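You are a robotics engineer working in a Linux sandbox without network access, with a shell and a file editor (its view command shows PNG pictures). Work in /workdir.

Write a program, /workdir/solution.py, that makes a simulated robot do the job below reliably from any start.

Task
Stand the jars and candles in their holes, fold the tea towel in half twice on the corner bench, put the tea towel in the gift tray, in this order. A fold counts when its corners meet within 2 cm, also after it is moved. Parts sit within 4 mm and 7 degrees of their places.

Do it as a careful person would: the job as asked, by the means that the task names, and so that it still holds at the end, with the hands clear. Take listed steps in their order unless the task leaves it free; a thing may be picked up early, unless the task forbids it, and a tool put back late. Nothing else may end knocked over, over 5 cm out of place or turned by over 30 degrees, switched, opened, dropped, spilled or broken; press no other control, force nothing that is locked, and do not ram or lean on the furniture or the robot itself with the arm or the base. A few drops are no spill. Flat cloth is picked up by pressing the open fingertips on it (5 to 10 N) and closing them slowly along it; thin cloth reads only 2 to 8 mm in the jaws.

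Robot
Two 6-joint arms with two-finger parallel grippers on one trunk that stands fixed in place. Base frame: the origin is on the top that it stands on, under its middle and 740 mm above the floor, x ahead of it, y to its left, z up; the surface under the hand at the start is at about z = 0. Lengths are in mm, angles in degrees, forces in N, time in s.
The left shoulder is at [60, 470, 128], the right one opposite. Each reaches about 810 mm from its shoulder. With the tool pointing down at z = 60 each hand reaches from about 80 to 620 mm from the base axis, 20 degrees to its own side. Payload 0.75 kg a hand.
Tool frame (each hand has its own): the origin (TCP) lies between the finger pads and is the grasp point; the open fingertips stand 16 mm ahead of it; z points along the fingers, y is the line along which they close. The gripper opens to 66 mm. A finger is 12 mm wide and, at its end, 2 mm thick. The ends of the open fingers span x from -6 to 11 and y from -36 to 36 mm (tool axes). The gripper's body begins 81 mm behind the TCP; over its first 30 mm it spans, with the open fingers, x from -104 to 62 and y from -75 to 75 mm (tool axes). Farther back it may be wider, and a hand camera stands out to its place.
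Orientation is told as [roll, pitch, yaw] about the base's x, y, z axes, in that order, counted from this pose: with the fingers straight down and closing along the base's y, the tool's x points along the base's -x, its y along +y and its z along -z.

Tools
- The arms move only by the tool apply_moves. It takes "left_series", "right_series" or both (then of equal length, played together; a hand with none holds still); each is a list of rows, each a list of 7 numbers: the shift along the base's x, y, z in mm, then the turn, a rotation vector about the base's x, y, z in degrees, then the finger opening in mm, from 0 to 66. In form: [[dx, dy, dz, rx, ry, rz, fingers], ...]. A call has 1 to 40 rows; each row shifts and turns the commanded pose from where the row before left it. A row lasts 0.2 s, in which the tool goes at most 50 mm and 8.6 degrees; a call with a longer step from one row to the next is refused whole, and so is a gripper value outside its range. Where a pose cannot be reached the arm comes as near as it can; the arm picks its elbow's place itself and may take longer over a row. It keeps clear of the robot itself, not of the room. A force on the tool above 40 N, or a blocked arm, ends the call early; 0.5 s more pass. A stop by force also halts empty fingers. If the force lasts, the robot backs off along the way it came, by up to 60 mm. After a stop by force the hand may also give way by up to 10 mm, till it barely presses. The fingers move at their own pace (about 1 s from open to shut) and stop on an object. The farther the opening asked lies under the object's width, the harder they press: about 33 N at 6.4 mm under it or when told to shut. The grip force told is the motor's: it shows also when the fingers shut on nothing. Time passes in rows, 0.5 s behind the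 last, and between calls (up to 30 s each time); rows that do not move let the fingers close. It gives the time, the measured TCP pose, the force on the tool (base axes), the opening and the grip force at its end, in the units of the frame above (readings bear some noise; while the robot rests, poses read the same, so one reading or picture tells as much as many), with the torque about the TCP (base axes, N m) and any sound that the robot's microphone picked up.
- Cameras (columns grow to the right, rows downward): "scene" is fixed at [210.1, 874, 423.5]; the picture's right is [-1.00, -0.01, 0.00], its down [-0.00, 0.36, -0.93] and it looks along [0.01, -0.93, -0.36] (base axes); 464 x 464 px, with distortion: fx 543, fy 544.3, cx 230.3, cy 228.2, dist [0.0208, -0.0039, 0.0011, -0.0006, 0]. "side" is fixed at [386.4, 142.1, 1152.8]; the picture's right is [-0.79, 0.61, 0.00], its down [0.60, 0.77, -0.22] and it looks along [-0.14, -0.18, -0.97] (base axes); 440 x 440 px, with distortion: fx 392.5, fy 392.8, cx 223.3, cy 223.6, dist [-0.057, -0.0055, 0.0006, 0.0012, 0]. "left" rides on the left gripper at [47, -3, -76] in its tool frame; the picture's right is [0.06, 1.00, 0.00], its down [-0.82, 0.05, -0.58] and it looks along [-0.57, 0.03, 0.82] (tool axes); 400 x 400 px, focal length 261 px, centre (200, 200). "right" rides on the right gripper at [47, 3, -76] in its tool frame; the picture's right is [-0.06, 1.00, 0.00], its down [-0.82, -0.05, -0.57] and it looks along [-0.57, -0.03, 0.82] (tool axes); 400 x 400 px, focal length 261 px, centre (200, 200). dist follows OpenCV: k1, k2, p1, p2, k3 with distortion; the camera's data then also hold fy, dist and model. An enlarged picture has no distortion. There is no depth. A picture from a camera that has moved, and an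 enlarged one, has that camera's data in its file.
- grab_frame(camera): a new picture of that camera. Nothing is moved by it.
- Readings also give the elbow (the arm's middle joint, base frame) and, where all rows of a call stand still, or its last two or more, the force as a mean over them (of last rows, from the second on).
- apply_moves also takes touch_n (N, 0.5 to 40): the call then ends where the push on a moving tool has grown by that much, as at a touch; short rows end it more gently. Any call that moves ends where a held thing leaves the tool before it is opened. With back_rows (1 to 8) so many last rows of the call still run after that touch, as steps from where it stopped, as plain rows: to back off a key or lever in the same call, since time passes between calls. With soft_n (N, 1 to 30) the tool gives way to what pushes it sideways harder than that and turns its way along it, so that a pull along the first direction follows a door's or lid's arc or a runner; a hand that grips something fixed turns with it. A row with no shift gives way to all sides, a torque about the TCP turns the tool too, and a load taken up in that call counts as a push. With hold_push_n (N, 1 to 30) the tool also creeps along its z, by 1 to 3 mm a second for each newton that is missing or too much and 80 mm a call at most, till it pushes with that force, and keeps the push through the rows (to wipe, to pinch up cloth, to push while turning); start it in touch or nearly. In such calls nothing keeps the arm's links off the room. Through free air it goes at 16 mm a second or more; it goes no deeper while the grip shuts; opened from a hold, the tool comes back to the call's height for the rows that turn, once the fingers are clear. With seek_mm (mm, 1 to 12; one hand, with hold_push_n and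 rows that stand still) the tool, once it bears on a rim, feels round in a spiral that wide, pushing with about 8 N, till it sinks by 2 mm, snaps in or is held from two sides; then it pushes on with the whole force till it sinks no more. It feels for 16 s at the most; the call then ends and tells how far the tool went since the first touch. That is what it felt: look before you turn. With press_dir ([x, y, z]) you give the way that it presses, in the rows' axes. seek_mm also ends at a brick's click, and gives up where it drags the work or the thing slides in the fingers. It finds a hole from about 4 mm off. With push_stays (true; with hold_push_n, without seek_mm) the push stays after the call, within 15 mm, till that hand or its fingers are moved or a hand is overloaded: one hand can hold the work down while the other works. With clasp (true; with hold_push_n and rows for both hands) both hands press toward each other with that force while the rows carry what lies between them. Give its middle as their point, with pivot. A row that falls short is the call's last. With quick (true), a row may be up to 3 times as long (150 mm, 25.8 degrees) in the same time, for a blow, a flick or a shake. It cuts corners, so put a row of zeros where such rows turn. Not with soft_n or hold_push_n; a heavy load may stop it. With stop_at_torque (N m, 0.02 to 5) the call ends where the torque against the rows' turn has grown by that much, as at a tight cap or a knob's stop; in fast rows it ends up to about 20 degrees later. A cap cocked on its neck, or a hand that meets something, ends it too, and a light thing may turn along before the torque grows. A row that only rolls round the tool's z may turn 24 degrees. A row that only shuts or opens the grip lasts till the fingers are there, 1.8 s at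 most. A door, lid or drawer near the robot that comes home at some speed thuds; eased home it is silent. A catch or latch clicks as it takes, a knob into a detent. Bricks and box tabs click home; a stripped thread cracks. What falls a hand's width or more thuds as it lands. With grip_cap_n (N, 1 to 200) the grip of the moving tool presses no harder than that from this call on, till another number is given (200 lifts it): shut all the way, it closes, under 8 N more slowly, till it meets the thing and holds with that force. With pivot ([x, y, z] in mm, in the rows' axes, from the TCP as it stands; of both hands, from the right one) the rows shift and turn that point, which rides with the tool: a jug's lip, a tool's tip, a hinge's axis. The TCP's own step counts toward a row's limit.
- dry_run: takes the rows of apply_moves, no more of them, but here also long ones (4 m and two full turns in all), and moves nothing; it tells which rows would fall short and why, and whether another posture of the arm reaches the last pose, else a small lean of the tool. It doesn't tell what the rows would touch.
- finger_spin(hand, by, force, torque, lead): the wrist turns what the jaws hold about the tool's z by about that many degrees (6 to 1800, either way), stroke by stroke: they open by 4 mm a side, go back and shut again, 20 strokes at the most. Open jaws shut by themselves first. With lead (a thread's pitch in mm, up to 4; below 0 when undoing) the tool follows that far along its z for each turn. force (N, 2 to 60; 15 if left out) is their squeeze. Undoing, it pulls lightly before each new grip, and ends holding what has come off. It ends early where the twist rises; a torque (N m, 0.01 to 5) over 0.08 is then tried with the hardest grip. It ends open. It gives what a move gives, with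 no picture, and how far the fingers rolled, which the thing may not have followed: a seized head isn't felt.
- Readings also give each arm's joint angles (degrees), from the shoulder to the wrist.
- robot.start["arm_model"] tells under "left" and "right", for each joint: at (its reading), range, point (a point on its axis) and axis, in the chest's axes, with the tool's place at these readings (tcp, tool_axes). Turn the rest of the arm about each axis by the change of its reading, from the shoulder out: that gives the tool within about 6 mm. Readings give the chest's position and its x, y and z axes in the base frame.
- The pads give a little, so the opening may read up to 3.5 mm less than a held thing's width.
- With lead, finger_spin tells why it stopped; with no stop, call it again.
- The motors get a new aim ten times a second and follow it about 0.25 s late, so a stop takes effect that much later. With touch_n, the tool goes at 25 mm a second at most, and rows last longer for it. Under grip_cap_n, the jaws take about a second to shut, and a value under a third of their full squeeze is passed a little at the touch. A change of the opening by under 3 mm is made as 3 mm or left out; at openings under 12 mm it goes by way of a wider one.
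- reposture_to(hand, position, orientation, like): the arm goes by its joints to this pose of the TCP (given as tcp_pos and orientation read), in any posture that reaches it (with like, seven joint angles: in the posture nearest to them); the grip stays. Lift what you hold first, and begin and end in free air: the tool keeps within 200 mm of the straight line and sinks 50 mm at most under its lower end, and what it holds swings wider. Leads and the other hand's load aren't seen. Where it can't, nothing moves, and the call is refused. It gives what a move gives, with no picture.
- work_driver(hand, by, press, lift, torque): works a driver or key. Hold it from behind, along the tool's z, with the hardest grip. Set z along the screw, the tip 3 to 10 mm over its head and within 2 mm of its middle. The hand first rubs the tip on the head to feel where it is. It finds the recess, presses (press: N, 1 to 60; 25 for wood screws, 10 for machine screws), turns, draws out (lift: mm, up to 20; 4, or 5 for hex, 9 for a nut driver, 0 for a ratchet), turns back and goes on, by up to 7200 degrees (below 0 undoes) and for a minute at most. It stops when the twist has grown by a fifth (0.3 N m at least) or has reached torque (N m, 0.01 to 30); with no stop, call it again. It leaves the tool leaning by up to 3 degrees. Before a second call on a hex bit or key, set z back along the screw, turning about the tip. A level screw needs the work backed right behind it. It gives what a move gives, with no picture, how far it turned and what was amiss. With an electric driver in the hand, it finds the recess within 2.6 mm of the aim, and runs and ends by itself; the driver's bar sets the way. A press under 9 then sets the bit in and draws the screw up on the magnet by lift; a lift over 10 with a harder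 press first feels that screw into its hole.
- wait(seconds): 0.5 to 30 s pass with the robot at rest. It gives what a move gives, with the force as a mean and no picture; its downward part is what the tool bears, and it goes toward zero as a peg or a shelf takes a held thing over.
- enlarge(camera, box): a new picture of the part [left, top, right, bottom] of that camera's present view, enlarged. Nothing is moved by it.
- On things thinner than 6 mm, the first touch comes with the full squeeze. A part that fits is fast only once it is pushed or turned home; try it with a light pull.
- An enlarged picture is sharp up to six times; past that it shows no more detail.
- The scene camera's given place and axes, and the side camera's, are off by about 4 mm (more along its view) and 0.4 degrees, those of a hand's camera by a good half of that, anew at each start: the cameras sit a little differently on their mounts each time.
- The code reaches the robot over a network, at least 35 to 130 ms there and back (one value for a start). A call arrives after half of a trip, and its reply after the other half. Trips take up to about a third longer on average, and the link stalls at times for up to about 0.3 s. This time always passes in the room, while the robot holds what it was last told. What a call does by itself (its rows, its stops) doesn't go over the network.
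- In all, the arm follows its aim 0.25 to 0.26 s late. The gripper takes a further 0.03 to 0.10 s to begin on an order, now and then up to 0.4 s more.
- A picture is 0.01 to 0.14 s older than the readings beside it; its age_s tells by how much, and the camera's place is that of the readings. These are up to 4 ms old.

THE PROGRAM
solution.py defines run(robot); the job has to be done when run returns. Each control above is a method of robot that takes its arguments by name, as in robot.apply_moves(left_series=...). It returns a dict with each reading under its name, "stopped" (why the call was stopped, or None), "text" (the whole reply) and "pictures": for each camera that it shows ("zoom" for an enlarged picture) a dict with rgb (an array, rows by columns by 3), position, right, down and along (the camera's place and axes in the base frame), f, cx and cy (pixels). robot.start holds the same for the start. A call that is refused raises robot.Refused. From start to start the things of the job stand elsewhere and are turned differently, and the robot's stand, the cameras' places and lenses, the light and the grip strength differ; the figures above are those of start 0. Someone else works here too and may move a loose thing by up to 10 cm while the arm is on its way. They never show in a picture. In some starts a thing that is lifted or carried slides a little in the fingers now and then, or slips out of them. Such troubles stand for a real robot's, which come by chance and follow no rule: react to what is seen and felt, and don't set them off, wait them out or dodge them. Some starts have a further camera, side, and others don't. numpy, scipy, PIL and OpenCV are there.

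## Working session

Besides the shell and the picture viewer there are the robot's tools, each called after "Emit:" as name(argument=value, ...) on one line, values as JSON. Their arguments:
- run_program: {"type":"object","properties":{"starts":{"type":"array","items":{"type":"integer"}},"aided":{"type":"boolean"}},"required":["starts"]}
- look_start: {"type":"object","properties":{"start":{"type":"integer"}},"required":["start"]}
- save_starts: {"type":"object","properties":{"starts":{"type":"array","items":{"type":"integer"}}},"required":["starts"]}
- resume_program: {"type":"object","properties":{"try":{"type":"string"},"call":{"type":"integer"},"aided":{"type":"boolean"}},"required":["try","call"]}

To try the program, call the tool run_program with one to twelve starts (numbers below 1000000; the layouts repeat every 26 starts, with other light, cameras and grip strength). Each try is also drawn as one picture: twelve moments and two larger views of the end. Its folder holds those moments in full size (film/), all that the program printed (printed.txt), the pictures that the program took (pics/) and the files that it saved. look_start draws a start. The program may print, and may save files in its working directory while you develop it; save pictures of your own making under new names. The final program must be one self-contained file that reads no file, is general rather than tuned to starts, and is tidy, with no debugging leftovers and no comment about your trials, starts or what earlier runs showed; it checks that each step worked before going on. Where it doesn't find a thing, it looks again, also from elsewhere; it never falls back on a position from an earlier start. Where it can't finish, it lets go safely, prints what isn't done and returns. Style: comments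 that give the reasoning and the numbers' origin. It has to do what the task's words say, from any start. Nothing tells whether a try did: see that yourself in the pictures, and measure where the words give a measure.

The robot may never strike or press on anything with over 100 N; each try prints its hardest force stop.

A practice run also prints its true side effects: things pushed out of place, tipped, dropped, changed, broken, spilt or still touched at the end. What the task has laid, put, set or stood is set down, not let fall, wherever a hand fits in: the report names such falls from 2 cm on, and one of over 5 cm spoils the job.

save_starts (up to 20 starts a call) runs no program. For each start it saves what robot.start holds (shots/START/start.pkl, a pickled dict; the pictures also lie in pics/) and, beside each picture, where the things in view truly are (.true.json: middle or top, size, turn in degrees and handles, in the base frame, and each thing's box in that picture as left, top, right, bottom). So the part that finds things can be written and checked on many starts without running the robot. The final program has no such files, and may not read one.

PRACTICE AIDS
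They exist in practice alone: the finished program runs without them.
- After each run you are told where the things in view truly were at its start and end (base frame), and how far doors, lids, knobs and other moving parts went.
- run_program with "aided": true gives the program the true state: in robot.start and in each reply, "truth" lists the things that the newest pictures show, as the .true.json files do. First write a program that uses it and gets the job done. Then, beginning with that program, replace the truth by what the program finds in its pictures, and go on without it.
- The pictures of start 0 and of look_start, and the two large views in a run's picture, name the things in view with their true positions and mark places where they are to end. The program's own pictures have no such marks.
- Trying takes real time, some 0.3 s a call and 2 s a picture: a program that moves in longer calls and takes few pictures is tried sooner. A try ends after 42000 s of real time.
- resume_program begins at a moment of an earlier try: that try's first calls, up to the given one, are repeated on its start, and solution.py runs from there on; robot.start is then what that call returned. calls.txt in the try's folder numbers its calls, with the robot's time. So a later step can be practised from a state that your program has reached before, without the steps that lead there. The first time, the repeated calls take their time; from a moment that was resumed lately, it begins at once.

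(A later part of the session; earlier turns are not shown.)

```bash
cd /workdir && ls && wc -l src/*.py exp/base.py exp/f1.py exp/k5.py && cat exp/base.py exp/f1.py exp/k5.py
```

```text
dev
exp
pics
runs
shots
solution.py
src
src_bak_094
src_bak_111
start0
viz
   170 src/10_core.py
    39 src/15_bias.py
   210 src/20_motion.py
   226 src/30_picture.py
   175 src/40_tray.py
   129 src/45_eyes.py
    46 src/50_survey.py
    61 src/52_tray_move.py
   213 src/55_parts_sight.py
   351 src/60_parts.py
   282 src/70_cloth_sight.py
    42 src/72_stack_sight.py
   135 src/75_site.py
   378 src/80_spread.py
   214 src/85_fold.py
   138 src/88_stow.py
    89 exp/base.py
     3 exp/f1.py
     7 exp/k5.py
  2908 total
def startno(): return int(os.getcwd().split('start')[-1])
def setup(robot,cal=None):
    global S,b,e,L,R
    S=Spy(robot); b=Body(S); L,R=b.arm[LEFT],b.arm[RIGHT]
    if cal is None:
        e=Eyes(b); survey_arms(b,e); save_cal(); return
    st=pickle.load(open('/workdir/shots/0/start.pkl','rb'))
    e=Eyes.__new__(Eyes); e.body,e.robot=b,S; e.survey=Survey(b); _f=type('F',(),{'start':st}); e.room=Eyes(Body(_f)).room
    e.mount,e.tint,e.survey.covariance,tp,terms=pickle.load(open(f'/workdir/runs/{cal}_start{startno()}/cal.pkl','rb'))[:5]
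    e.survey.tray=Tray(tp); S.start=dict(S.start); S.start['pictures']={h:st['pictures'][h] for h in HANDS}
    for h in HANDS: b.arm[h].bias.terms=terms[h]
    save_cal()
def save_cal():
    pickle.dump((e.mount,e.tint,e.survey.covariance,e.tray.pose,{h:b.arm[h].bias.terms for h in HANDS}),open(f'cal.pkl','wb'))
def keep(pic):
    pickle.dump(dict(hand=pic.hand,lens=(pic.lens.place,pic.lens.axes,pic.lens.focal,pic.lens.centre),tool=pic.tool,opening=b.arm[pic.hand].opening,tint=pic.tint,truth=S.truth),open(f'k{S.np:03d}.pkl','wb')); pic.n=S.np; return pic
_look=Eyes.look
Eyes.look=lambda self,*a,**k: keep(_look(self,*a,**k))
def note(*a):
    with open('notes.txt','a') as f: print(f'#{S.n} t{S.clock:.0f}',*a,file=f)
def truth_line():
    try: C=S.corners()
    except Exception: return ''
    return ' '.join('(%d,%d,%d)'%tuple(c) for c in C)+' gaps '+str([int(norm(C[i]-C[j])) for i,j in((0,1),(3,2),(0,3),(1,2),(0,2),(1,3))])
_clook=ClothHands.look
def clook(self,*a,**k):
    c=_clook(self,*a,**k); note('LOOK',[p.n for p in c.pictures],truth_line()); return c
ClothHands.look=clook
def short(v):
    if isinstance(v,dict): return '{'+', '.join(f'{str(k)[0]}:{short(x)}' for k,x in v.items())+'}'
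    if isinstance(v,(list,tuple)): return '['+short(v[0])+('..' if len(v)>2 else ',')+short(v[-1])+']' if len(v)>1 else '['+''.join(map(short,v))+']'
    if isinstance(v,np.ndarray): return '' if v.ndim>1 else '('+','.join('%.0f'%x for x in v)+')' if v.ndim else '%.1f'%v
    if isinstance(v,float): return '%.1f'%v
    if isinstance(v,Corner): return f'C{v.side}{short(v.at(0))}L{v.length:.0f}'
    if isinstance(v,Half): return 'Half'+short(v.middle)+'a%.0f n%d miss%.0f drift%.0f c%.0f/%.0f'%(v.top.angle,len(v.top.own),v.miss,v.drift,v.crease[1],v.crease[-1])
    if isinstance(v,Part): return v.kind+short(v.middle)+('L%.0f'%heading(v.axis) if v.lying else '')
    if isinstance(v,Layer): return f'Layer{short(v.origin)}a{v.angle:.1f}n{len(v.own)}s{v.shear:.1f}'
    return str(v) if isinstance(v,(int,str,bool,np.bool_,type(None))) else type(v).__name__
def spy(cls,*names):
    for name in names:
        def make(f,name=name):
            def g(self,*a,**k):
                r=f(self,*a,**k); note(name,*map(short,a),'->',short(r),'open',L.opening,R.opening); return r
            return g
        setattr(cls,name,make(getattr(cls,name)))
_apply=Body.apply
def apply_(self,*a,**k):
    r=_apply(self,*a,**k)
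    if r: note('STOP',r[:90])
    return r
Body.apply=apply_
_mh=Folder.measure_half
def mh(self,*a):
    r=_mh(self,*a); note('HALF',[S.np],short(r),truth_line()); return r
Folder.measure_half=mh
spy(Goods,'stand_up','wick_up','inspect')
spy(Packer,'take_quarter'); spy(Folder,'stretch','fold_across','fold_over'); spy(Spreader,'hang_out','widen','pull_apart','shake_out'); spy(ClothHands,'sight','set_down')
_fl=Spreader.flat_layers
def fl(self,c):
    y=_fl(self,c)
    if y: note('FLAT',short(y)); keep_site()
    return y
Spreader.flat_layers=fl
def slip_init(self,*a):
    import traceback; note('SLIP',[f.name for f in traceback.extract_stack()[-5:-1] if f.name not in('g',)],L.opening,R.opening)
Slip.__init__=slip_init
_mq=Folder.measure_quarter
def mq(self,*a):
    r=_mq(self,*a); note('QUARTER',[S.np],r and (short(r.middle),int(r.angle),int(r.width),int(r.length),float(round(r.fill,2))),truth_line()); return r
Folder.measure_quarter=mq
_bw=Site.best_ways
def bw(self,*a):
    r=_bw(self,*a)
    if r[1]>0.5: note('SHORT',list(a[0]),'%.0f'%r[1],[(int(joint_margin(h,*p[0])),int(min(self.room(h,q,a[1]) for q in p))) for h,p in r[0].items()])
    return r
Site.best_ways=bw
def keep_site(): save_cal(); pickle.dump(t.site.from_board,open('site.pkl','wb'))
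def begin(robot,cal=None,parts=True):
    global t,g
    setup(robot,cal); t=Packer(b,e); g=Goods(b,e,t.site)
    if cal: t.site.from_board=pickle.load(open(f'/workdir/runs/{cal}_start{startno()}/site.pkl','rb')); t.site.board=t.site.from_board<0; t.lane_middle,t.lane_angle,t.lane_gap=t.site.lane(); keep_site(); return
    p=g.view(*BOARD_VIEWS[0]); t.site.notice(p); t.site.loose_parts=standing_parts(p); t.lane_middle,t.lane_angle,t.lane_gap=t.site.lane()
    note('GAP',t.lane_gap)
    global home; home=e.tray.pose.copy(); make_room(b,e,min(-200,t.site.board_edge-420)); note('TRAY',home,e.tray.pose,t.site.board_edge)
    cloth=t.clear_tray(); g.choose_handover(lambda q:np.minimum(t.room(q),cloth.distance(q))); note('HANDOVER',g.handover)
    try: parts and g.stand_all()
    except Trouble as x: note('TROUBLE',x)
    t.survey(); note('PARTS DONE; GAP',t.lane_gap)
    keep_site()
def run(robot):
    begin(robot,'102')
    t.stow(t.fold_again(t.fold_once()))
def run(robot):
    try:
        begin(robot)
        q=t.fold_and_stow()
        pull_tray(b,e,lambda tray:norm((tray.pose-home)[:2])); note('TRAY BACK',home.round(),e.tray.pose.round())
        t.measure_quarter(e.tray.to_base(BAY_MIDDLE,0),q.angle,RIGHT,12.0)
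    except Trouble as x: note('TROUBLE',x); print(x)
```

```bash
cd /workdir && cat src/80_spread.py
```

```text
# ---------------------------------------------------------------- handling cloth

# A grip sits this far inside a long edge, on the stripe.
GRIP_INSET = 21.0
# This opening gathers the top layer alone.
PINCH = 44


def tipped(hand, place, angle, roll=0.0, leans=range(15, 75, 3), opening=0, side=None):
    """The fingertips at `place`, closing along `angle` and tipped that way by `roll`.

    They lean to the right of it (`side` 1, as suits the left hand) or to the left by the first of
    `leans` that is within reach. With an `opening`, the place is that of the lower fingertip."""
    def leaning(lean):
        axes = turn(-roll * toward(angle + 90)) @ tool_axes(angle - 90 * (side or SIDE[hand]), lean)
        return tip_at(place + np.sign(opening * axes[2, 1]) * (opening / 2 + 1) * axes[:, 1], axes)

    return max(map(leaning, leans), key=lambda pose: min(joint_margin(hand, *pose), 2))


class ClothHands:
    """Looks at the towel, and presses, drags, pinches and carries it."""

    def __init__(self, body, eyes):
        self.body, self.eyes, self.site = body, eyes, Site(eyes)
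        self.lane_middle, self.lane_angle, self.lane_gap = vec(320, 30, 0), 0.0, 0.0
        self.chance = np.random.default_rng(0)

    def tip(self, hand):
        place, axes = self.body.arm[hand].pose
        return place + axes @ TIP

    def in_lane(self, along, across, height=0.0):
        return self.lane_middle + turn_z(self.lane_angle) @ vec(along, across, height)

    def look(self, height=2.0):
        """The whole towel, seen by both hands from above the lane, or from elsewhere if need be."""
        pictures = []
        for x, y in ((0, 0), (70, 0), (0, 130), (0, -130), (-70, 0), (0, -280)):
            middle = self.lane_middle + [x, y, 0]
            self.body.travel({hand: looking_at(hand, middle + [-60, 130 * SIDE[hand], 380],
                                               middle + [80, 50 * SIDE[hand], 0], 180 - 15 * SIDE[hand])
                              for hand in HANDS}, opening=66)
            pictures += [self.eyes.look(hand) for hand in HANDS]
            for picture in pictures[-2:]:
                self.site.notice(picture)
            cloth = Cloth(pictures, height)
            if cloth.whole:
                return Cloth(pictures + [self.eyes.look(hand, cloth.rim[::20], 50) for hand in HANDS], height)
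        raise Trouble("the tea towel is not to be seen")

    def look_over(self, hand, points):
        """An enlarged picture of these points from above."""
        middle = np.mean(points, axis=0)
        poses = [looking_at(hand, middle + back * toward(heading(SHOULDER[hand] - middle)) + height * UP, middle, facing)
                 for facing in range(0, 360, 15) for back, height in ((30, 330), (50, 390), (110, 400))]
        pose = max(poses, key=lambda pose: 20 * min(joint_margin(hand, *pose) - 3, 0) + 40 * -pose[1][2, 2]
                   + min(self.eyes.room_in_view(hand, pose, points), 25) - 0.05 * abs(joints(hand, *pose)[5]))
        self.body.travel({hand: pose, OTHER[hand]: parked(OTHER[hand])}, opening=66)
        return self.eyes.look(hand, points, 15)

    def sight(self, poses, layers):
        """How far each hand, from these poses close above the towel, sees it lie beside its layer.

        From the height of an overview the two hands disagree by up to 10 mm."""
        self.body.travel(poses, opening=66, height=120)
        shifts = {}
        for hand, layer in layers.items():
            seen = np.array([place for place, _ in Cloth([self.eyes.look(hand)], 3.0).trees()]).reshape(-1, 1, 3)
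            offsets = seen - layer.places
            matched = np.linalg.norm(offsets, axis=2) < 16
            if not matched.any():
                raise Slip
            weights = matched * (np.linalg.norm(layer.places - on_bench(self.tip(hand)), axis=1) + 30) ** -3
            shifts[hand] = np.einsum("ij,ijk", weights, offsets) / weights.sum()
        return shifts

    def touch_down(self, poses, opening, push, rows=3):
        """Sets the fingertips on the cloth from above, in one steady descent so that both bear."""
        body = self.body
        for hand in HANDS:
            if hand not in poses and body.arm[hand].place[2] > 100 and abs(body.arm[hand].place[1]) < 300:
                body.park([hand])
        body.travel({hand: lifted(pose, 50) for hand, pose in poses.items()}, opening=opening, height=120)
        body.follow({hand: [lifted(pose, 16)] for hand, pose in poses.items()}, speed=100)
        body.follow({hand: [lifted(pose, -1)] for hand, pose in poses.items()}, speed=40, bearing=True)
        body.fingers(poses, [opening] * rows, hold_push_n=push)

    def lift_off(self, hands, by=50):
        # A push leaves the command some 20 mm below the fingertips.
        self.body.shift({hand: (by + 20) * UP for hand in hands}, rows=4)

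    def glide(self, paths, step=14.0, **options):
        """Shifts and turns the commands as they stand, level, by the steps between the given poses."""
        rows = {hand: [] for hand in paths}
        for k in range(1, len(next(iter(paths.values())))):
            moves = {hand: vec(on_bench(path[k][0] - path[k - 1][0]), rotvec(path[k][1] @ path[k - 1][1].T))
                     for hand, path in paths.items()}
            count = int(max(max(norm(move[:3]) / step, norm(move[3:]) / 6) for move in moves.values())) + 1
            for hand, move in moves.items():
                rows[hand] += [vec(move / count, self.body.arm[hand].asked_opening).tolist()] * count
        return self.body.apply(rows, **options)

    def press_on(self, tracks, push):
        """Presses shut fingertips on the first of each hand's places; gives poses for them all, or None."""
        ways = {hand: [(0.5 * lean + 0.1 * abs(wrap(yaw - heading(track[0] - SHOULDER[hand]))),
                        [tip_at(place, tool_axes(yaw, lean)) for place in track])
                       for yaw in range(0, 360, 30) for lean in (0, 15, 30)] for hand, track in tracks.items()}
        paths, short = self.site.best_ways(ways, 0)
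        if short > 4:
            return None
        self.touch_down({hand: path[0] for hand, path in paths.items()}, 0, push, rows=2)
        return paths

    def drag(self, tracks, push=3):
        """Draws the cloth along each hand's list of places; says whether they were within reach."""
        if paths := self.press_on(tracks, push):
            self.glide(paths, hold_push_n=push)
            self.lift_off(paths)
        return bool(paths)

    def pinch(self, poses, push):
        """Gathers a ridge of cloth in each hand; steps of 4 mm make the jaws shut evenly."""
        self.touch_down(poses, PINCH, push)
        if self.body.fingers(poses, [*range(PINCH - 4, 11, -4), 0], hold_push_n=push):
            self.body.fingers(poses, [0, 0])

    def empty(self, hands):
        """Those of the hands that hold no cloth: a doubled layer reads 2 mm or more."""
        return [hand for hand in hands if self.body.arm[hand].opening < 1.3]

    def take_up(self, ways, again=2):
        """Pinches the cloth in the best of these ways and lifts it a little; gives the poses, or None.

        A pinch comes up empty where only one fingertip bears, so it is tried again, tilted either way."""
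        paths, short = self.site.best_ways(ways, PINCH)
        if short > 4:
            return None
        poses = {hand: path[0] for hand, path in paths.items()}
        self.pinch(poses, 8)
        for tilt in (0.8, -0.8)[:again]:
            if empty := self.empty(poses):
                self.let_go(empty)
                self.pinch({hand: (poses[hand][0], poses[hand][1] @ turn([tilt, 0, 0])) for hand in empty}, 10)
        if self.empty(poses):
            self.let_go(list(poses))
            return None
        self.lift_off(poses, 30)
        return poses

    def let_go(self, hands):
        self.body.fingers(hands, [PINCH])
        self.lift_off(hands)

    @staticmethod
    def edge_grips(edge, inward):
        """Ways to pinch up a ridge that ends at this place of a long edge: best on the stripe."""
        return [(abs(lean - 12) + 3 * deeper, [tip_at(edge + (GRIP_INSET + deeper) * inward, tool_axes(heading(inward), lean))])
                for lean in range(-12, 46, 6) for deeper in (0, 7, 14, 21)]

    @staticmethod
    def held_span(hand, pose, edge):
        """How far beside the towel's middle line a hand has to stay for the ridge to be just taut."""
        return SIDE[hand] * (WIDTH / 2 + 1 - norm(on_bench(pose[0] + pose[1] @ TIP - edge)))

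    def facing_poses(self, middle, angle, spans, roll=0.0):
        """Both hands facing each other about `middle`, leaning in as little as their reach allows.

        `spans` gives each fingertip's place along and across `angle`; `roll` tips the fingers along it."""
        return {hand: tipped(hand, middle + turn_z(angle) @ vec(spans[hand], 0), angle, roll) for hand in HANDS}

    def holding(self):
        return [hand for hand in HANDS if self.body.arm[hand].asked_opening == 0 and not self.empty([hand])]

    def carry(self, steps, **options):
        """Takes the hands through these sets of poses; raises Slip unless they arrive with what they held."""
        holding = [] if "opening" in options else self.holding()
        stopped = self.body.follow({hand: [poses[hand] for poses in steps] for hand in steps[0]}, **options)
        if holding and (stopped or self.empty(holding)
                        or any(norm(self.body.arm[hand].place - pose[0]) > 30 for hand, pose in steps[-1].items())):
            raise Slip

    def set_down(self):
        """Lets go of the towel; if it hangs from a hand, that lays it along the lane first."""
        arms, holding = self.body.arm, self.holding()
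        if holding and (middle := np.mean([self.tip(hand) for hand in holding], axis=0))[2] > 60:
            if len(holding) < 2:
                self.body.park([OTHER[holding[0]]], opening=66)
            ways = [self.in_lane(-100, 0, middle[2]) - middle, self.in_lane(100, 0, 15) - middle]
            self.body.follow({hand: [within_reach(hand, arms[hand].place + way, arms[hand].axes) for way in ways]
                              for hand in holding}, speed=120)
        self.let_go([hand for hand in HANDS if hand in holding or self.tip(hand)[2] < 100] or HANDS)


# ---------------------------------------------------------------- spreading the towel out

def end_pairs(corners, outward):
    """Pairs of open corners that belong to one end, the left hand's first; the best toward `outward` first."""
    pairs = []
    for one, other in product(corners, corners):
        way, between = unit(one.way() + other.way()), other.at(0) - one.at(0)
        if (one.side > other.side and one.way() @ other.way() > 0.4 and abs(between @ way) < 90
                and 40 < between @ np.cross(UP, way) < WIDTH and one.merit + other.merit > 110):
            pairs.append((one, other) if between[1] < 0 else (other, one))
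    return sorted(pairs, key=lambda pair: -sum(corner.merit + corner.at(0) @ outward for corner in pair))


class Spreader(ClothHands):
    """Draws the heap apart till one end lies open, hangs the towel from that end and lays it out.

    Where they can, the fingers press on a single layer: a fold that is pressed stays as a kink."""

    def room(self, points):
        """How far places on the bench lie from anything that a fingertip could strike."""
        return np.min([self.site.gap(points)] + [np.linalg.norm((points - part.foot)[..., :2], axis=-1) - 25
                                                 for part in self.site.loose_parts], axis=0)

    def press_spot(self, cloth, corners, direction):
        """The free spot farthest toward `direction`: at an open corner, or else on a stripe, or else any."""
        def merit(corner):
            # A square fold looks like a corner, but has no opposite one that is of the same hand.
            opposite = any(other.side == corner.side and norm(other.at(0) - corner.at(0)) > 170 for other in corners)
            return corner.at(16) @ direction + 20 * opposite + 0.08 * corner.at(0)[0]

        outermost = (cloth.rim @ direction).max()
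        outer = [corner for corner in corners
                 if corner.square and corner.at(0) @ direction > outermost - 50 and self.room(corner.at(16)) > 22]
        if outer:
            return max(outer, key=merit).at(16, 1)
        inside = distance_to(~cloth.mask) > 10
        spots = raised(cloth.plan.xy[inside], 0)
        return spots[(spots @ direction + 30 * cloth.stripes()[inside] + 20 * np.minimum(self.room(spots) - 28, 0)).argmax()]

    def track(self, start, goal):
        """A way for a fingertip from `start` to `goal` that bends round what is in between."""
        points, ways = np.linspace(start, goal, 13), np.array([toward(angle) for angle in range(0, 360, 20)])
        for _ in range(60):
            points[1:-1] += (points[:-2] + points[2:] - 2 * points[1:-1]) / 4
            for point in points[1:]:
                if (lack := 36 - self.room(point)) > 0:
                    point += lack * ways[self.room(point + 5 * ways).argmax()]
        return list(points)

    def far_left(self):
        """Where the heap's left corner is to go: the far left corner of the lane, or a free spot near it."""
        spots = np.array([self.in_lane(along, across) for along in range(170, 50, -10) for across in range(110, 0, -5)])
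        return spots[(np.linalg.norm(spots - spots[0], axis=1) + 5 * np.maximum(36 - self.room(spots), 0)).argmin()]

    def pull_apart(self, cloth, corners):
        """Pulls the heap's two ends apart along a diagonal of the lane, to 390 of their 430 mm.

        While the right end lies on the tray, the left one goes first, which thins the heap out."""
        axis = unit(cloth.farthest_from(cloth.middle) - cloth.middle)
        axis = axis * np.sign(axis @ toward(50)) if cloth.span > 280 else toward(90)
        spots = {hand: self.press_spot(cloth, corners, SIDE[hand] * axis) for hand in HANDS}
        tail = norm(cloth.rim[(cloth.rim @ axis).argmin()] - spots[RIGHT])
        goal = self.far_left()
        left = {LEFT: self.track(spots[LEFT], goal)}
        right = {RIGHT: self.track(spots[RIGHT], goal - (390 - max(tail - 25, 0)) * toward(self.lane_angle + 27))}
        return self.first_drag([left | right, left, right] if tail < 50 or cloth.span > 280 else [left, left | right])

    def first_drag(self, choices):
        """Makes the first of these drags that is within reach and long enough to change something."""
        return any(self.drag(tracks) for tracks in choices if max(norm(way[-1] - way[0]) for way in tracks.values()) > 35)

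    def widen(self, pair):
        """Draws the longer stripe of an end away from the shorter one, which comes free by that."""
        short, long = sorted(pair, key=lambda corner: corner.length)
        spot, out = long.at(20 if long.square else max(80, long.start + 20), 1), -long.side * np.cross(UP, long.way())
        goal = spot + (205 - (spot - short.at(20)) @ out) * out
        hands = sorted(HANDS, key=lambda hand: norm(goal - SHOULDER[hand]))
        return any(self.drag({hand: self.track(spot, goal)}) for hand in hands)

    def hang_out(self, pair):
        """Hangs the towel from a ridge near one end, so that it falls open, and lays it along the lane.

        Says whether it got hold of it."""
        grips, edges, ways = {}, {}, {}
        for hand, corner in zip(HANDS, pair):
            grips[hand] = max(min(corner.length - 25, 75.0), corner.start + 20, 30.0)
            edges[hand] = corner.at(grips[hand], -STRIPE_INSET)
            ways[hand] = self.edge_grips(edges[hand], corner.side * np.cross(UP, corner.way(grips[hand])))
        if not (poses := self.take_up(ways)):
            return False
        grip = np.mean(list(grips.values()))
        spans = {hand: (grip - grips[hand], self.held_span(hand, poses[hand], edges[hand])) for hand in HANDS}
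        hang, first, last = LENGTH - grip, -210, 190 - np.ptp(list(grips.values())) / 2
        pose = lambda along, height: self.facing_poses(self.in_lane(along, 0, height), self.lane_angle, spans)
        self.carry([pose(0, 0.7 * hang), pose(first, hang + 25)], speed=140, rest=4)
        # The hands go farther than the towel is long, so that its hem trails and does not tuck under.
        self.carry([pose(first + share * (last - first), 4 + height * hang)
                    for share, height in ((0, 0.98), (0.2, 0.88), (0.45, 0.6), (0.75, 0.27), (1, 0.02))], speed=120)
        self.let_go(HANDS)
        return True

    def shake_out(self, cloth, corners):
        """Hangs the towel from one spot at its rim and lays it down anew along the lane's diagonal."""
        for angle in self.chance.permutation(range(0, 360, 45)):
            spot = self.press_spot(cloth, corners, toward(angle))
            inward = unit(cloth.middle - spot)
            ways = [(lean, [tip_at(spot + 20 * inward, tool_axes(heading(inward) + side, lean))])
                    for side in (90, -90) for lean in (0, 15, 30)]
            if self.take_up({LEFT: ways}):
                start, goal = self.in_lane(-150, -50), self.far_left()
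                self.carry([{LEFT: tipped(LEFT, place, heading(place - SHOULDER[LEFT]) + 90)}
                            for place in (self.in_lane(0, 0, 300), start + 430 * UP, goal + 10 * UP)], speed=140)
                self.let_go([LEFT])
                return True
        return False

    def flat_side(self, hand, pictures):
        """The towel as this hand sees it, counted from its near end, if the hand's side of it lies flat.

        The far end may be folded over, as long as that leaves the middle free for a pinch."""
        cloth, side = Cloth([picture for picture in pictures if picture.hand == hand]), SIDE[hand]
        found = top_layer(cloth, toward(self.lane_angle))
        if found is None or len(found.own) < 6 or abs(wrap(found.angle - self.lane_angle)) > 18:
            return None
        # A wavy hem may keep the first column of trees from being found.
        for layer in (found, found.counted_from(TREE_COLUMNS[0] - TREE_COLUMNS[1])):
            ends = [cloth.reach(layer.at(20, side * v), -layer.u) - 20 for v in (32, 100, 122)]
            length = 230 + cloth.reach(layer.at(230, side * 100), layer.u)
            us = np.arange(20, 221, 5)
            hem = cloth.at(cloth.mask, layer.at(us, side * (WIDTH / 2 - 8)))
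            stripe = cloth.at(grow(cloth.red, 2), layer.at(us, side * (WIDTH / 2 - STRIPE_INSET)))
            if (np.abs(ends).max() < 11 and length > 302 and min(hem.mean(), stripe.mean()) > 0.88
                    and TREE_COLUMNS[2] <= layer.own[:, 0].max() <= TREE_COLUMNS[-1]):
                return layer
        return None

    def flat_layers(self, cloth):
        """The flat towel as each hand sees it, or None."""
        layers = {hand: self.flat_side(hand, cloth.pictures) for hand in HANDS}
        return layers if all(layers.values()) else None

    def survey(self):
        cloth = self.look()
        self.lane_middle, self.lane_angle, self.lane_gap = self.site.lane()
        return cloth

    def clear_tray(self):
        """Draws the towel off the tray's holes if it lies on or near them; gives it as last seen."""
        for _ in range(5):
            cloth = self.survey()
            holes = np.array([self.eyes.tray.to_base(at, 0) for _, at in HOLES])
            if cloth.distance(holes).min() > 42:
                return cloth
            corners = open_corners(cloth)
            nearest_hole = holes[cloth.distance(holes).argmin()]
            if not self.first_drag([
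                    {LEFT: self.track(self.press_spot(cloth, corners, toward(90)), self.far_left())},
                    {RIGHT: self.track(self.press_spot(cloth, corners, unit(nearest_hole - cloth.middle)), self.in_lane(0, 10))}]):
                self.shake_out(cloth, corners)
        raise Trouble("the tea towel cannot be taken off the tray")

    def spread(self):
        """Works on the towel till it lies flat in the lane; gives its layers."""
        hung, widened, pulls = False, False, 0
        for _ in range(9):
            cloth = self.survey()
            if layers := self.flat_layers(cloth):
                return layers
            # The end by which the towel has just hung lies at the far side, folded over.
            corners, outward = open_corners(cloth), toward(0) * (-0.3 if hung else 0.05)
            pairs = end_pairs(corners, outward) if cloth.span > 290 else []
            narrow = pairs and norm(pairs[0][0].at(40) - pairs[0][1].at(40)) < 150
            widened = narrow and not widened and self.widen(pairs[0])
            hung = not widened and any(self.hang_out(pair) for pair in pairs[:2])
            if widened or hung:
                pulls = 0
            elif pulls < 3 and self.pull_apart(cloth, corners):
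                pulls += 1
            else:
                pulls = 0
                self.shake_out(cloth, corners)
        raise Trouble("the tea towel cannot be spread out")
```

```bash
cd /workdir && cat src/85_fold.py src/88_stow.py
```

```text
# ---------------------------------------------------------------- folding

# Half the size of the towel after one fold and after two: across the stripes, and along them.
HALF_SIZE, QUARTER_SIZE = vec(WIDTH / 2, LENGTH / 4), vec(WIDTH / 4, LENGTH / 4)


class Flap:
    """The hands' poses for the second fold, which turns the near side of the half over to the far one.

    `place` tells where the cloth lies that is so far along from the crease and across from the near
    edge; `angle` points across; `shifts` tell how far beside that each hand sees it. The fingers are
    rolled toward the cloth that hangs from them."""

    # How far along, and how deep, each hand holds the edge.
    GRIPS = {LEFT: (165, 28), RIGHT: (9, 20)}

    def __init__(self, place, angle, shifts=None):
        self.angle = angle
        self.place = lambda hand, along, across: place(along, across) + (shifts[hand] if shifts else 0)

    def right(self, along, across, height, roll, lean=25):
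        return tipped(RIGHT, self.place(RIGHT, along, across) + height * UP, self.angle, roll, [lean])

    def under(self, along, across, height=3, opening=50, roll=55):
        """The left hand with one finger under the edge."""
        return tipped(LEFT, self.place(LEFT, along, across) + height * UP, self.angle, roll, [25], opening)

    def swung(self, angle, height=None, beyond=0, opening=0):
        """Both hands with the edge swung over by that angle. The cloth's bend takes 18 mm off the way."""
        poses = {}
        # The left hand stands up early on the way, or its wrist would pass through the straight posture.
        for hand, first_roll, leans in ((LEFT, 45, (25, 14, 18, 30)), (RIGHT, 10, (25, 28, 32, 35))):
            along, depth = self.GRIPS[hand]
            start, end = self.place(hand, along, depth), self.place(hand, along, WIDTH - depth)
            out, up, _ = toward(angle)
            place = start + (1 - out) / 2 * (end - start) + (beyond - 18 * angle / 180) * toward(self.angle)
            poses[hand] = tipped(hand, place + (height or 10 + 0.4 * up * norm(end - start)) * UP, self.angle,
                                 np.interp(angle, (0, 90, 180), (first_roll, 0, -32)),
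                                 np.interp(angle, (0, 30, 75, 180), leans) + np.arange(0, 19, 2), opening)
        return poses

    def raised_edge(self):
        """The right hand holding the edge up, and the left one about to reach under it."""
        return {RIGHT: self.right(17, 24, 33, -15, 30), LEFT: self.under(64, -10, opening=66)}

    def key_steps(self):
        return [{RIGHT: self.right(9, 2, 2, 2, 15)}, self.raised_edge(), {LEFT: self.under(165, 28)},
                *map(self.swung, (15, 30, 45, 90)), self.swung(180, 11), self.swung(180, 12, 35, 20)]


class Folder(Spreader):
    """Folds the flat towel twice."""

    def stretch(self, spots, by):
        """Presses the two hands on these spots and moves them apart by that much, as measured."""
        out = {hand: unit(spots[hand] - spots[OTHER[hand]]) for hand in HANDS}
        if not self.press_on({hand: [spots[hand], spots[hand] + by / 2 * out[hand]] for hand in HANDS}, 5):
            return
        goals = {hand: self.tip(hand) @ out[hand] + by / 2 for hand in HANDS}
        for _ in range(4):
            left = {hand: max(goals[hand] - self.tip(hand) @ out[hand], 0) for hand in HANDS}
            if sum(left.values()) < 1:
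                break
            self.body.shift({hand: left[hand] * out[hand] for hand in HANDS}, rows=3, hold_push_n=5)
        self.lift_off(HANDS)

    def unshear(self, layers):
        """Takes out the shear by which the towel's ends would miss each other; gives its layers, or None.

        The weave keeps a shear even as it hangs. A pull along the shorter diagonal undoes it
        between the fingers; the first 4 mm of the pull spring back."""
        shear = lambda: np.radians(np.mean([layer.shear for layer in layers.values()]))
        first, far = shear(), max(min(layer.own[:, 0].max() for layer in layers.values()) - 15, 212)
        for _ in range(3):
            miss = first * LENGTH + (shear() - first) * (far - 20)
            if abs(miss) < 6:
                break
            us = {LEFT: 20, RIGHT: far} if miss > 0 else {LEFT: far, RIGHT: 20}
            self.stretch({hand: layers[hand].at(us[hand], 115 * SIDE[hand]) for hand in HANDS}, 4 + 0.85 * abs(miss))
            if not (layers := self.flat_layers(self.look())):
                break
        return layers

    def fold_across(self, layers):
        """The first fold: hangs the towel from its middle line and lays it down toward the robot; gives its middle.

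        The near half comes to lie below."""
        edges = {hand: layers[hand].at(LENGTH / 2 + 1, SIDE[hand] * WIDTH / 2) for hand in HANDS}
        ways = lambda: {hand: self.edge_grips(edges[hand], -SIDE[hand] * layers[hand].v) for hand in HANDS}
        shifts = self.sight({hand: lifted(path[0], 90) for hand, path in self.site.best_ways(ways(), PINCH)[0].items()}, layers)
        edges = {hand: edges[hand] + shifts[hand] for hand in HANDS}
        if not (poses := self.take_up(ways(), again=0)):
            raise Slip
        ridge, across = (edges[LEFT] + edges[RIGHT]) / 2, unit(edges[LEFT] - edges[RIGHT])
        spans = {hand: (0, (place + axes @ TIP - ridge) @ across + SIDE[hand]) for hand, (place, axes) in poses.items()}
        start = (ridge - self.lane_middle) @ toward(self.lane_angle)
        pose = lambda place, roll=0: self.facing_poses(place, self.lane_angle, spans, roll)
        # The hems meet the bench at a height of 182, on a gentle slope, so that even curled corners trail
        # and do not tuck under. The fingers end tipped toward the cloth, so that the ridge is laid flat too.
        laying = lambda middle: [pose(middle + along * toward(self.lane_angle) + height * UP, roll) for along, height, roll in (
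            (240, 215, 0), (238, 190, 0), (185, 181, 0), (135, 171, 0), (95, 158, 0), (62, 137, 0), (30, 108, 0),
            (-15, 62, 0), (-50, 30, 20), (-80, 14, 45), (-103, 36, 45))]
        middles = [self.in_lane(along, across) for along in range(-95, 46, 10) for across in range(-24, 25, 6)]
        costs = self.site.crowding(middles, self.lane_angle + 90, HALF_SIZE + [6, 10]) + [
            0.01 * norm(middle - self.in_lane(-25, 0)) for middle in middles]
        middle = cheapest(middles, costs, lambda middle: self.site.lack(laying(middle)[:1] + laying(middle)[-3:], 24))
        steps = laying(middle)
        self.carry([pose(self.in_lane(start, 0, 150)), pose(self.in_lane(start, 0, 215)), steps[0]], speed=110, rest=4)
        self.carry(steps[1:-1], speed=100)
        self.body.fingers(HANDS, [24])
        self.carry([steps[-1], pose(middle - 103 * toward(self.lane_angle) + 100 * UP, 10)], speed=100)
        return middle

    def measure_half(self, middle, angle):
        """The half that should lie there, with its open end to the left of `angle`."""
        picture = self.look_over(LEFT, rectangle(middle, angle, HALF_SIZE + 20, 3))
        cloth = Cloth([picture], 4.0)
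        top = top_layer(cloth, toward(angle - 90))
        return top and Half(top, cloth)

    def measure_quarter(self, middle, angle, hand=LEFT, height=6.0):
        """The folded towel that should lie there, with its open end to the left of `angle`."""
        picture = self.look_over(hand, rectangle(middle, angle, QUARTER_SIZE + 30, 3))
        cloth = Cloth([picture], height)
        return Quarter(cloth, angle) if cloth.mask.any() else None

    def slide_to(self, half, start, goal, handles):
        """Presses both hands on the folded towel and draws it from one pose to another."""
        way = self.site.way_for(half, start, goal, handles)
        # The fingers part a little as they go, which keeps the cloth between them taut.
        return self.drag({hand: [middle + turn_z(angle) @ (handle + 5 * i / len(way) * unit(handle)) + 3 * UP
                                 for i, (middle, angle) in enumerate(way)] for hand, handle in handles.items()})

    def flap_lack(self, middle, angle):
        """How far the hands fall short of making the second fold on a half that lies so."""
        def place(along, across):
            return middle + turn_z(angle) @ vec(vec(across, along) - HALF_SIZE, 0)

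        return self.site.lack(Flap(place, angle).key_steps(), 40)

    def turn_half(self, half):
        """Turns the half so that a stripe faces the robot, at a place where the hands can fold it; gives it, or None."""
        poses = [(vec(x, y, 0), angle) for x in range(270, 371, 10) for y in range(-20, 221, 10) for angle in range(-30, 31, 5)]
        costs = [self.site.crowding(middle, angle, HALF_SIZE + [0, 15]) + 0.03 * abs(angle - 5) + 0.01 * norm(middle - [315, 60, 0])
                 for middle, angle in poses]
        goal = cheapest(poses, costs, lambda pose: max(self.flap_lack(pose[0], pose[1] + off) for off in (-6, 6)))
        # At these corners the fingers pull most of the cloth after them, and push little ahead.
        handles = {hand: SIDE[hand] * vec(-100, 62, 0) for hand in HANDS}
        for _ in range(3):
            start = half.middle, half.angle
            half = self.measure_half(*(goal if self.slide_to(HALF_SIZE, start, goal, handles) else start))
            if not half or self.flap_lack(half.middle, half.angle) < 4:
                return half
        return None

    def fold_once(self):
        """Spreads the towel and folds it in half; gives the half, or None."""
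        layers = self.unshear(self.spread())
        return layers and self.measure_half(self.fold_across(layers), self.lane_angle - 90)

    def sweep(self, poses, opening, inward):
        """Grips an edge: one finger stays on the cloth while the other sweeps in along the bench."""
        self.touch_down(poses, opening, 6)
        openings = [*range(opening, 11, -4), 0]
        rows = [vec(inward * (before - after) / 2, 0, 0, 0, after).tolist() for before, after in zip(openings, openings[1:])]
        if self.body.apply({hand: rows for hand in poses}, hold_push_n=6):
            self.body.fingers(poses, [0, 0])
        if self.empty(poses):
            raise Slip

    def fold_over(self, half):
        """The second fold: takes the near edge at both ends and turns it over.

        The right hand sweeps the edge up at the crease, where the layers are one. That opens
        the way for a finger of the left hand, which runs along under both layers to the corner."""
        body, top = self.body, half.top
        shifts = self.sight(Flap(half.at, half.angle).swung(90, 90), dict.fromkeys(HANDS, top))
        flap = Flap(half.at, half.angle, shifts)
        self.sweep({RIGHT: flap.right(9, 2, 2, 2.15, 15)}, 40, top.v)
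        poses = flap.raised_edge()
        self.carry([{RIGHT: poses[RIGHT]}], speed=80)
        # Wide open, the upper finger comes down well above the raised edge and beyond it.
        body.travel({LEFT: flap.under(100, -20, 50, 66)}, opening=66, height=100)
        self.carry([{LEFT: lifted(poses[LEFT], 14)}])
        body.settle({LEFT: poses[LEFT]}, speed=60)
        self.carry([{LEFT: flap.under(64, 30, opening=66)}], speed=60)
        self.carry([{LEFT: flap.under(110, 30, opening=66), RIGHT: flap.right(9, 20, 20, 10)}], speed=60, rest=0)
        self.carry([{LEFT: flap.under(165, 28, opening=66)}], speed=60)
        for opening, roll in ((53, 55), (40, 53), (30, 50), (20, 47), (12, 45), (0, 45)):
            self.carry([{LEFT: flap.under(165, 28, 5, opening, roll)}], opening=opening, rest=0)
        body.fingers([LEFT], [0, 0])
        if self.empty(HANDS):
            raise Slip
        self.carry([flap.swung(angle) for angle in range(15, 151, 15)], speed=100, rest=0)
        self.carry([flap.swung(165), flap.swung(180, 11)], speed=60)
        self.carry([flap.swung(180, 11, 0, 20)], opening=20)
        self.carry([flap.swung(180, 12, 35, 20), flap.swung(180, 70, 40, 20)], speed=50)

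    def fold_again(self, half):
        """Makes the second fold, as long as there is a neat half to make it on; gives the result, or None."""
        for _ in range(4):
            if half and half.neat and self.flap_lack(half.middle, half.angle) >= 4:
                half = self.turn_half(half)
            if not (half and half.neat):
                break
            try:
                self.fold_over(half)
                return self.measure_quarter(half.at(LENGTH / 4, 3 * WIDTH / 4), half.angle)
            except Slip:
                self.set_down()
                half = self.measure_half(half.middle, half.angle)
        return None


# ---------------------------------------------------------------- putting the towel in the tray

class Scoop:
    """The hands' poses for taking the folded towel by the middle of the end that has the creases.

    `edge` is that middle and `angle` points from there along the towel. The right hand keeps its
    lean from first to last, so that the towel hangs square from it."""

    DEPTH, LEAN = 22, 20
    # Along and above `edge`, and the roll. The hem is drawn in over the bay's rim, which bends
    # all layers to trail, so that none tucks under; from then on the towel is kept just taut.
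    LAYING = ((265, 255, 0), (265, 200, 0), (225, 178, 0), (185, 165, 0), (150, 153, 0), (112, 130, 10),
              (80, 94, 20), (48, 48, 30), (25, 19, 30))

    def __init__(self, edge, angle):
        self.edge, self.angle = edge, angle

    def left(self, along, inside, height, roll, lean):
        """The left hand that far inside the second fold, which lies 70 mm beside the middle."""
        place = self.edge + along * toward(self.angle) + (70 - inside) * toward(self.angle + 90) + height * UP
        return {LEFT: tipped(LEFT, place, self.angle, roll, [lean])}

    def right(self, along, height, roll, opening=0):
        """Away from the bench, the roll gives way where the reach asks for that."""
        place = self.edge + along * toward(self.angle) + height * UP
        poses = [tipped(RIGHT, place, self.angle, roll + more, [self.LEAN], opening)
                 for more in ((0, 15, -15, 30, -30) if height > 120 else (0, 10, -10) if height > 30 else (0,))]
        return {RIGHT: max(poses, key=lambda pose: min(joint_margin(RIGHT, *pose), 3))}

    def at_corner(self):
        return self.left(2, 11, 3, 3, 15)

    def raised(self, height=42):
        return self.left(24, 17, height, -15, 35)

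    def under(self, along, height=3, opening=66):
        return self.right(along, height, 52, opening)

    def lifting(self):
        """Up and over the towel, so that it is hardly dragged."""
        return [self.right(*step) for step in ((42, 36, 40), (75, 100, 30), (75, 165, 25), (50, 255, 15))]

    def taking(self):
        return [self.at_corner(), self.raised() | self.under(-12), self.under(self.DEPTH), *self.lifting()]

    def laying(self):
        return [self.right(*step) for step in self.LAYING]

    def leaving(self):
        return [self.right(13, 32, 30), self.right(-10, 90, 20)]


class Packer(Folder):
    """Carries the folded towel into the tray's bay."""

    def bay_scoop(self):
        """The better of the two ways round in which the towel fits the bay."""
        tray = self.eyes.tray
        scoops = [Scoop(tray.to_base(BAY_MIDDLE, 0) - LENGTH / 4 * toward(angle), angle)
                  for angle in (tray.pose[2], tray.pose[2] + 180)]
        return min(scoops, key=lambda scoop: self.site.lack(scoop.laying() + scoop.leaving(), 10))

    def scoop_lack(self, middle, angle):
        """How far the hands fall short of taking up a folded towel that lies so."""
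        return self.site.lack(Scoop(middle - LENGTH / 4 * toward(angle + 90), angle + 90).taking(), 50)

    def turn_quarter(self, quarter):
        """Turns the folded towel so that its creases face the robot, where the hands can take it; gives it, or None."""
        poses = [(vec(x, y, 0), angle) for x in range(300, 441, 10) for y in range(-60, 121, 10) for angle in range(-100, -39, 5)]
        costs = [self.site.crowding(middle, angle, QUARTER_SIZE + 10) + 0.03 * abs(angle + 80) + 0.01 * norm(middle - quarter.middle)
                 for middle, angle in poses]
        goal = cheapest(poses, costs, lambda pose: max(self.scoop_lack(pose[0], pose[1] + off) for off in (-7, 7)))
        handles = {hand: SIDE[hand] * vec(-35, 70, 0) for hand in HANDS}
        for _ in range(3):
            if not quarter or self.scoop_lack(quarter.middle, quarter.angle) < 3:
                return quarter
            start = quarter.middle, quarter.angle
            quarter = self.measure_quarter(*(goal if self.slide_to(QUARTER_SIZE, start, goal, handles) else start))
        return None

    def take_quarter(self, quarter):
        """Takes all four layers in the right hand; gives the scoop.

        A finger only pushes a flat crease ahead of it. So the left hand first raises the corner
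        at which all layers are one, and the finger goes in below."""
        body, scoop = self.body, Scoop(quarter.crease, quarter.angle + 90)
        self.sweep(scoop.at_corner(), 40, toward(scoop.angle))
        self.carry([scoop.raised()], speed=80)
        body.travel(scoop.under(-25, 50), opening=66, height=100)
        self.carry([scoop.under(-12, 17)])
        body.settle(scoop.under(-12), speed=60)
        self.carry([scoop.under(scoop.DEPTH)], speed=60)
        self.carry([scoop.under(scoop.DEPTH, 8) | scoop.raised(30)], speed=60, rest=0)
        for opening in (53, 40, 30, 20, 12, 0):
            self.carry([scoop.under(scoop.DEPTH, 8, opening)], opening=opening, rest=0)
        body.fingers([RIGHT], [0, 0])
        body.fingers([LEFT], [24])
        self.carry([scoop.left(24, -10, 90, -15, 35)], speed=100)
        body.park([LEFT])
        if self.empty([RIGHT]):
            raise Slip
        return scoop

    def lay_in_bay(self, scoop):
        body, bay = self.body, self.bay_scoop()
        self.carry(scoop.lifting(), speed=100)
        steps = bay.laying()
        if body.travel(steps[0], speed=140, rest=4):
            raise Slip
        self.carry(steps[1:], speed=90)
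        body.fingers([RIGHT], [24])
        self.carry(bay.leaving(), speed=60)
        return self.measure_quarter(self.eyes.tray.to_base(BAY_MIDDLE, 0), bay.angle - 90, RIGHT, 12.0)

    def stow(self, quarter):
        """Puts the towel in the bay, as long as it lies neatly folded on the bench; gives it as it lies there, or None."""
        for _ in range(4):
            quarter = quarter and quarter.neat and self.turn_quarter(quarter)
            if not (quarter and quarter.neat):
                break
            try:
                return self.lay_in_bay(self.take_quarter(quarter))
            except Slip:
                self.set_down()
                quarter = self.measure_quarter(quarter.middle, quarter.angle)
        return None

    def fold_and_stow(self):
        """Folds the towel and puts it in the bay; whatever spoils a fold, it is spread out anew."""
        for _ in range(5):
            try:
                if stowed := self.stow(self.fold_again(self.fold_once())):
                    return stowed
            except Slip:
                self.set_down()
        raise Trouble("the tea towel cannot be folded neatly")
```

Emit:
resume_program(try="102_start1", call=337, aided=true)

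```text
start 1: the program ran to its end; ended at 583 s after 33 calls; force stops 0; side effects: none; picture: runs/113_start1/film.png
truly, at the start (base frame, mm): gift tray middle [327.0, -310.0, 12.0], turned 66.0 degrees; jam jar middle [305.0, 277.0, 33.0], turned 35.0 degrees; jam jar middle [393.0, 274.0, 33.0], turned -91.0 degrees; jam jar middle [467.0, 272.0, 33.0], turned -91.0 degrees; beeswax candle middle [318.0, 208.0, 41.0], turned -91.0 degrees; beeswax candle middle [392.0, 206.0, 41.0], turned -91.0 degrees; beeswax candle middle [433.0, 204.0, 41.0], turned 0.0 degrees; tea towel middle [436.0, -23.0, 23.0], its own corners [[453.0, 91.0, 2.0], [379.0, -39.0, 2.0], [410.0, -142.0, 1.0], [511.0, 25.0, 1.0]], 23% lying open; corner bench top [350.0, -72.0, 0.0], turned -90.0 degrees; gift tray top [379.0, -333.0, 6.0], turned 66.0 degrees; plywood goods board middle [393.0, 242.0, 5.0], turned -91.0 degrees; green t-shirt middle [429.0, 460.0, 35.0], its own corners (two of the hem, then the upper outer ends) [[331.0, 438.0, 2.0], [421.0, 425.0, 1.0], [500.0, 389.0, 1.0], [394.0, 558.0, 1.0]], the middle of its top edge [526.0, 499.0, 8.0], 22% lying open
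truly, at the end (base frame, mm): gift tray middle [408.0, -390.0, 12.0], turned 65.0 degrees; jam jar middle [265.0, -408.0, 33.0], turned -61.0 degrees; jam jar middle [329.0, -271.0, 33.0], turned -167.0 degrees; jam jar middle [297.0, -339.0, 33.0], turned 173.0 degrees; beeswax candle middle [320.0, -432.0, 41.0], turned 163.0 degrees; beeswax candle middle [352.0, -364.0, 41.0], turned 125.0 degrees; beeswax candle middle [382.0, -296.0, 41.0], turned -116.0 degrees; tea towel middle [296.0, -26.0, 2.0], its own corners [[376.0, 124.0, 2.0], [390.0, 107.0, 1.0], [391.0, -168.0, 3.0], [394.0, -150.0, 2.0]], 52% lying open; corner bench top [350.0, -72.0, 0.0], turned -90.0 degrees; gift tray top [460.0, -414.0, 6.0], turned 65.0 degrees; plywood goods board middle [393.0, 242.0, 5.0], turned -91.0 degrees
```

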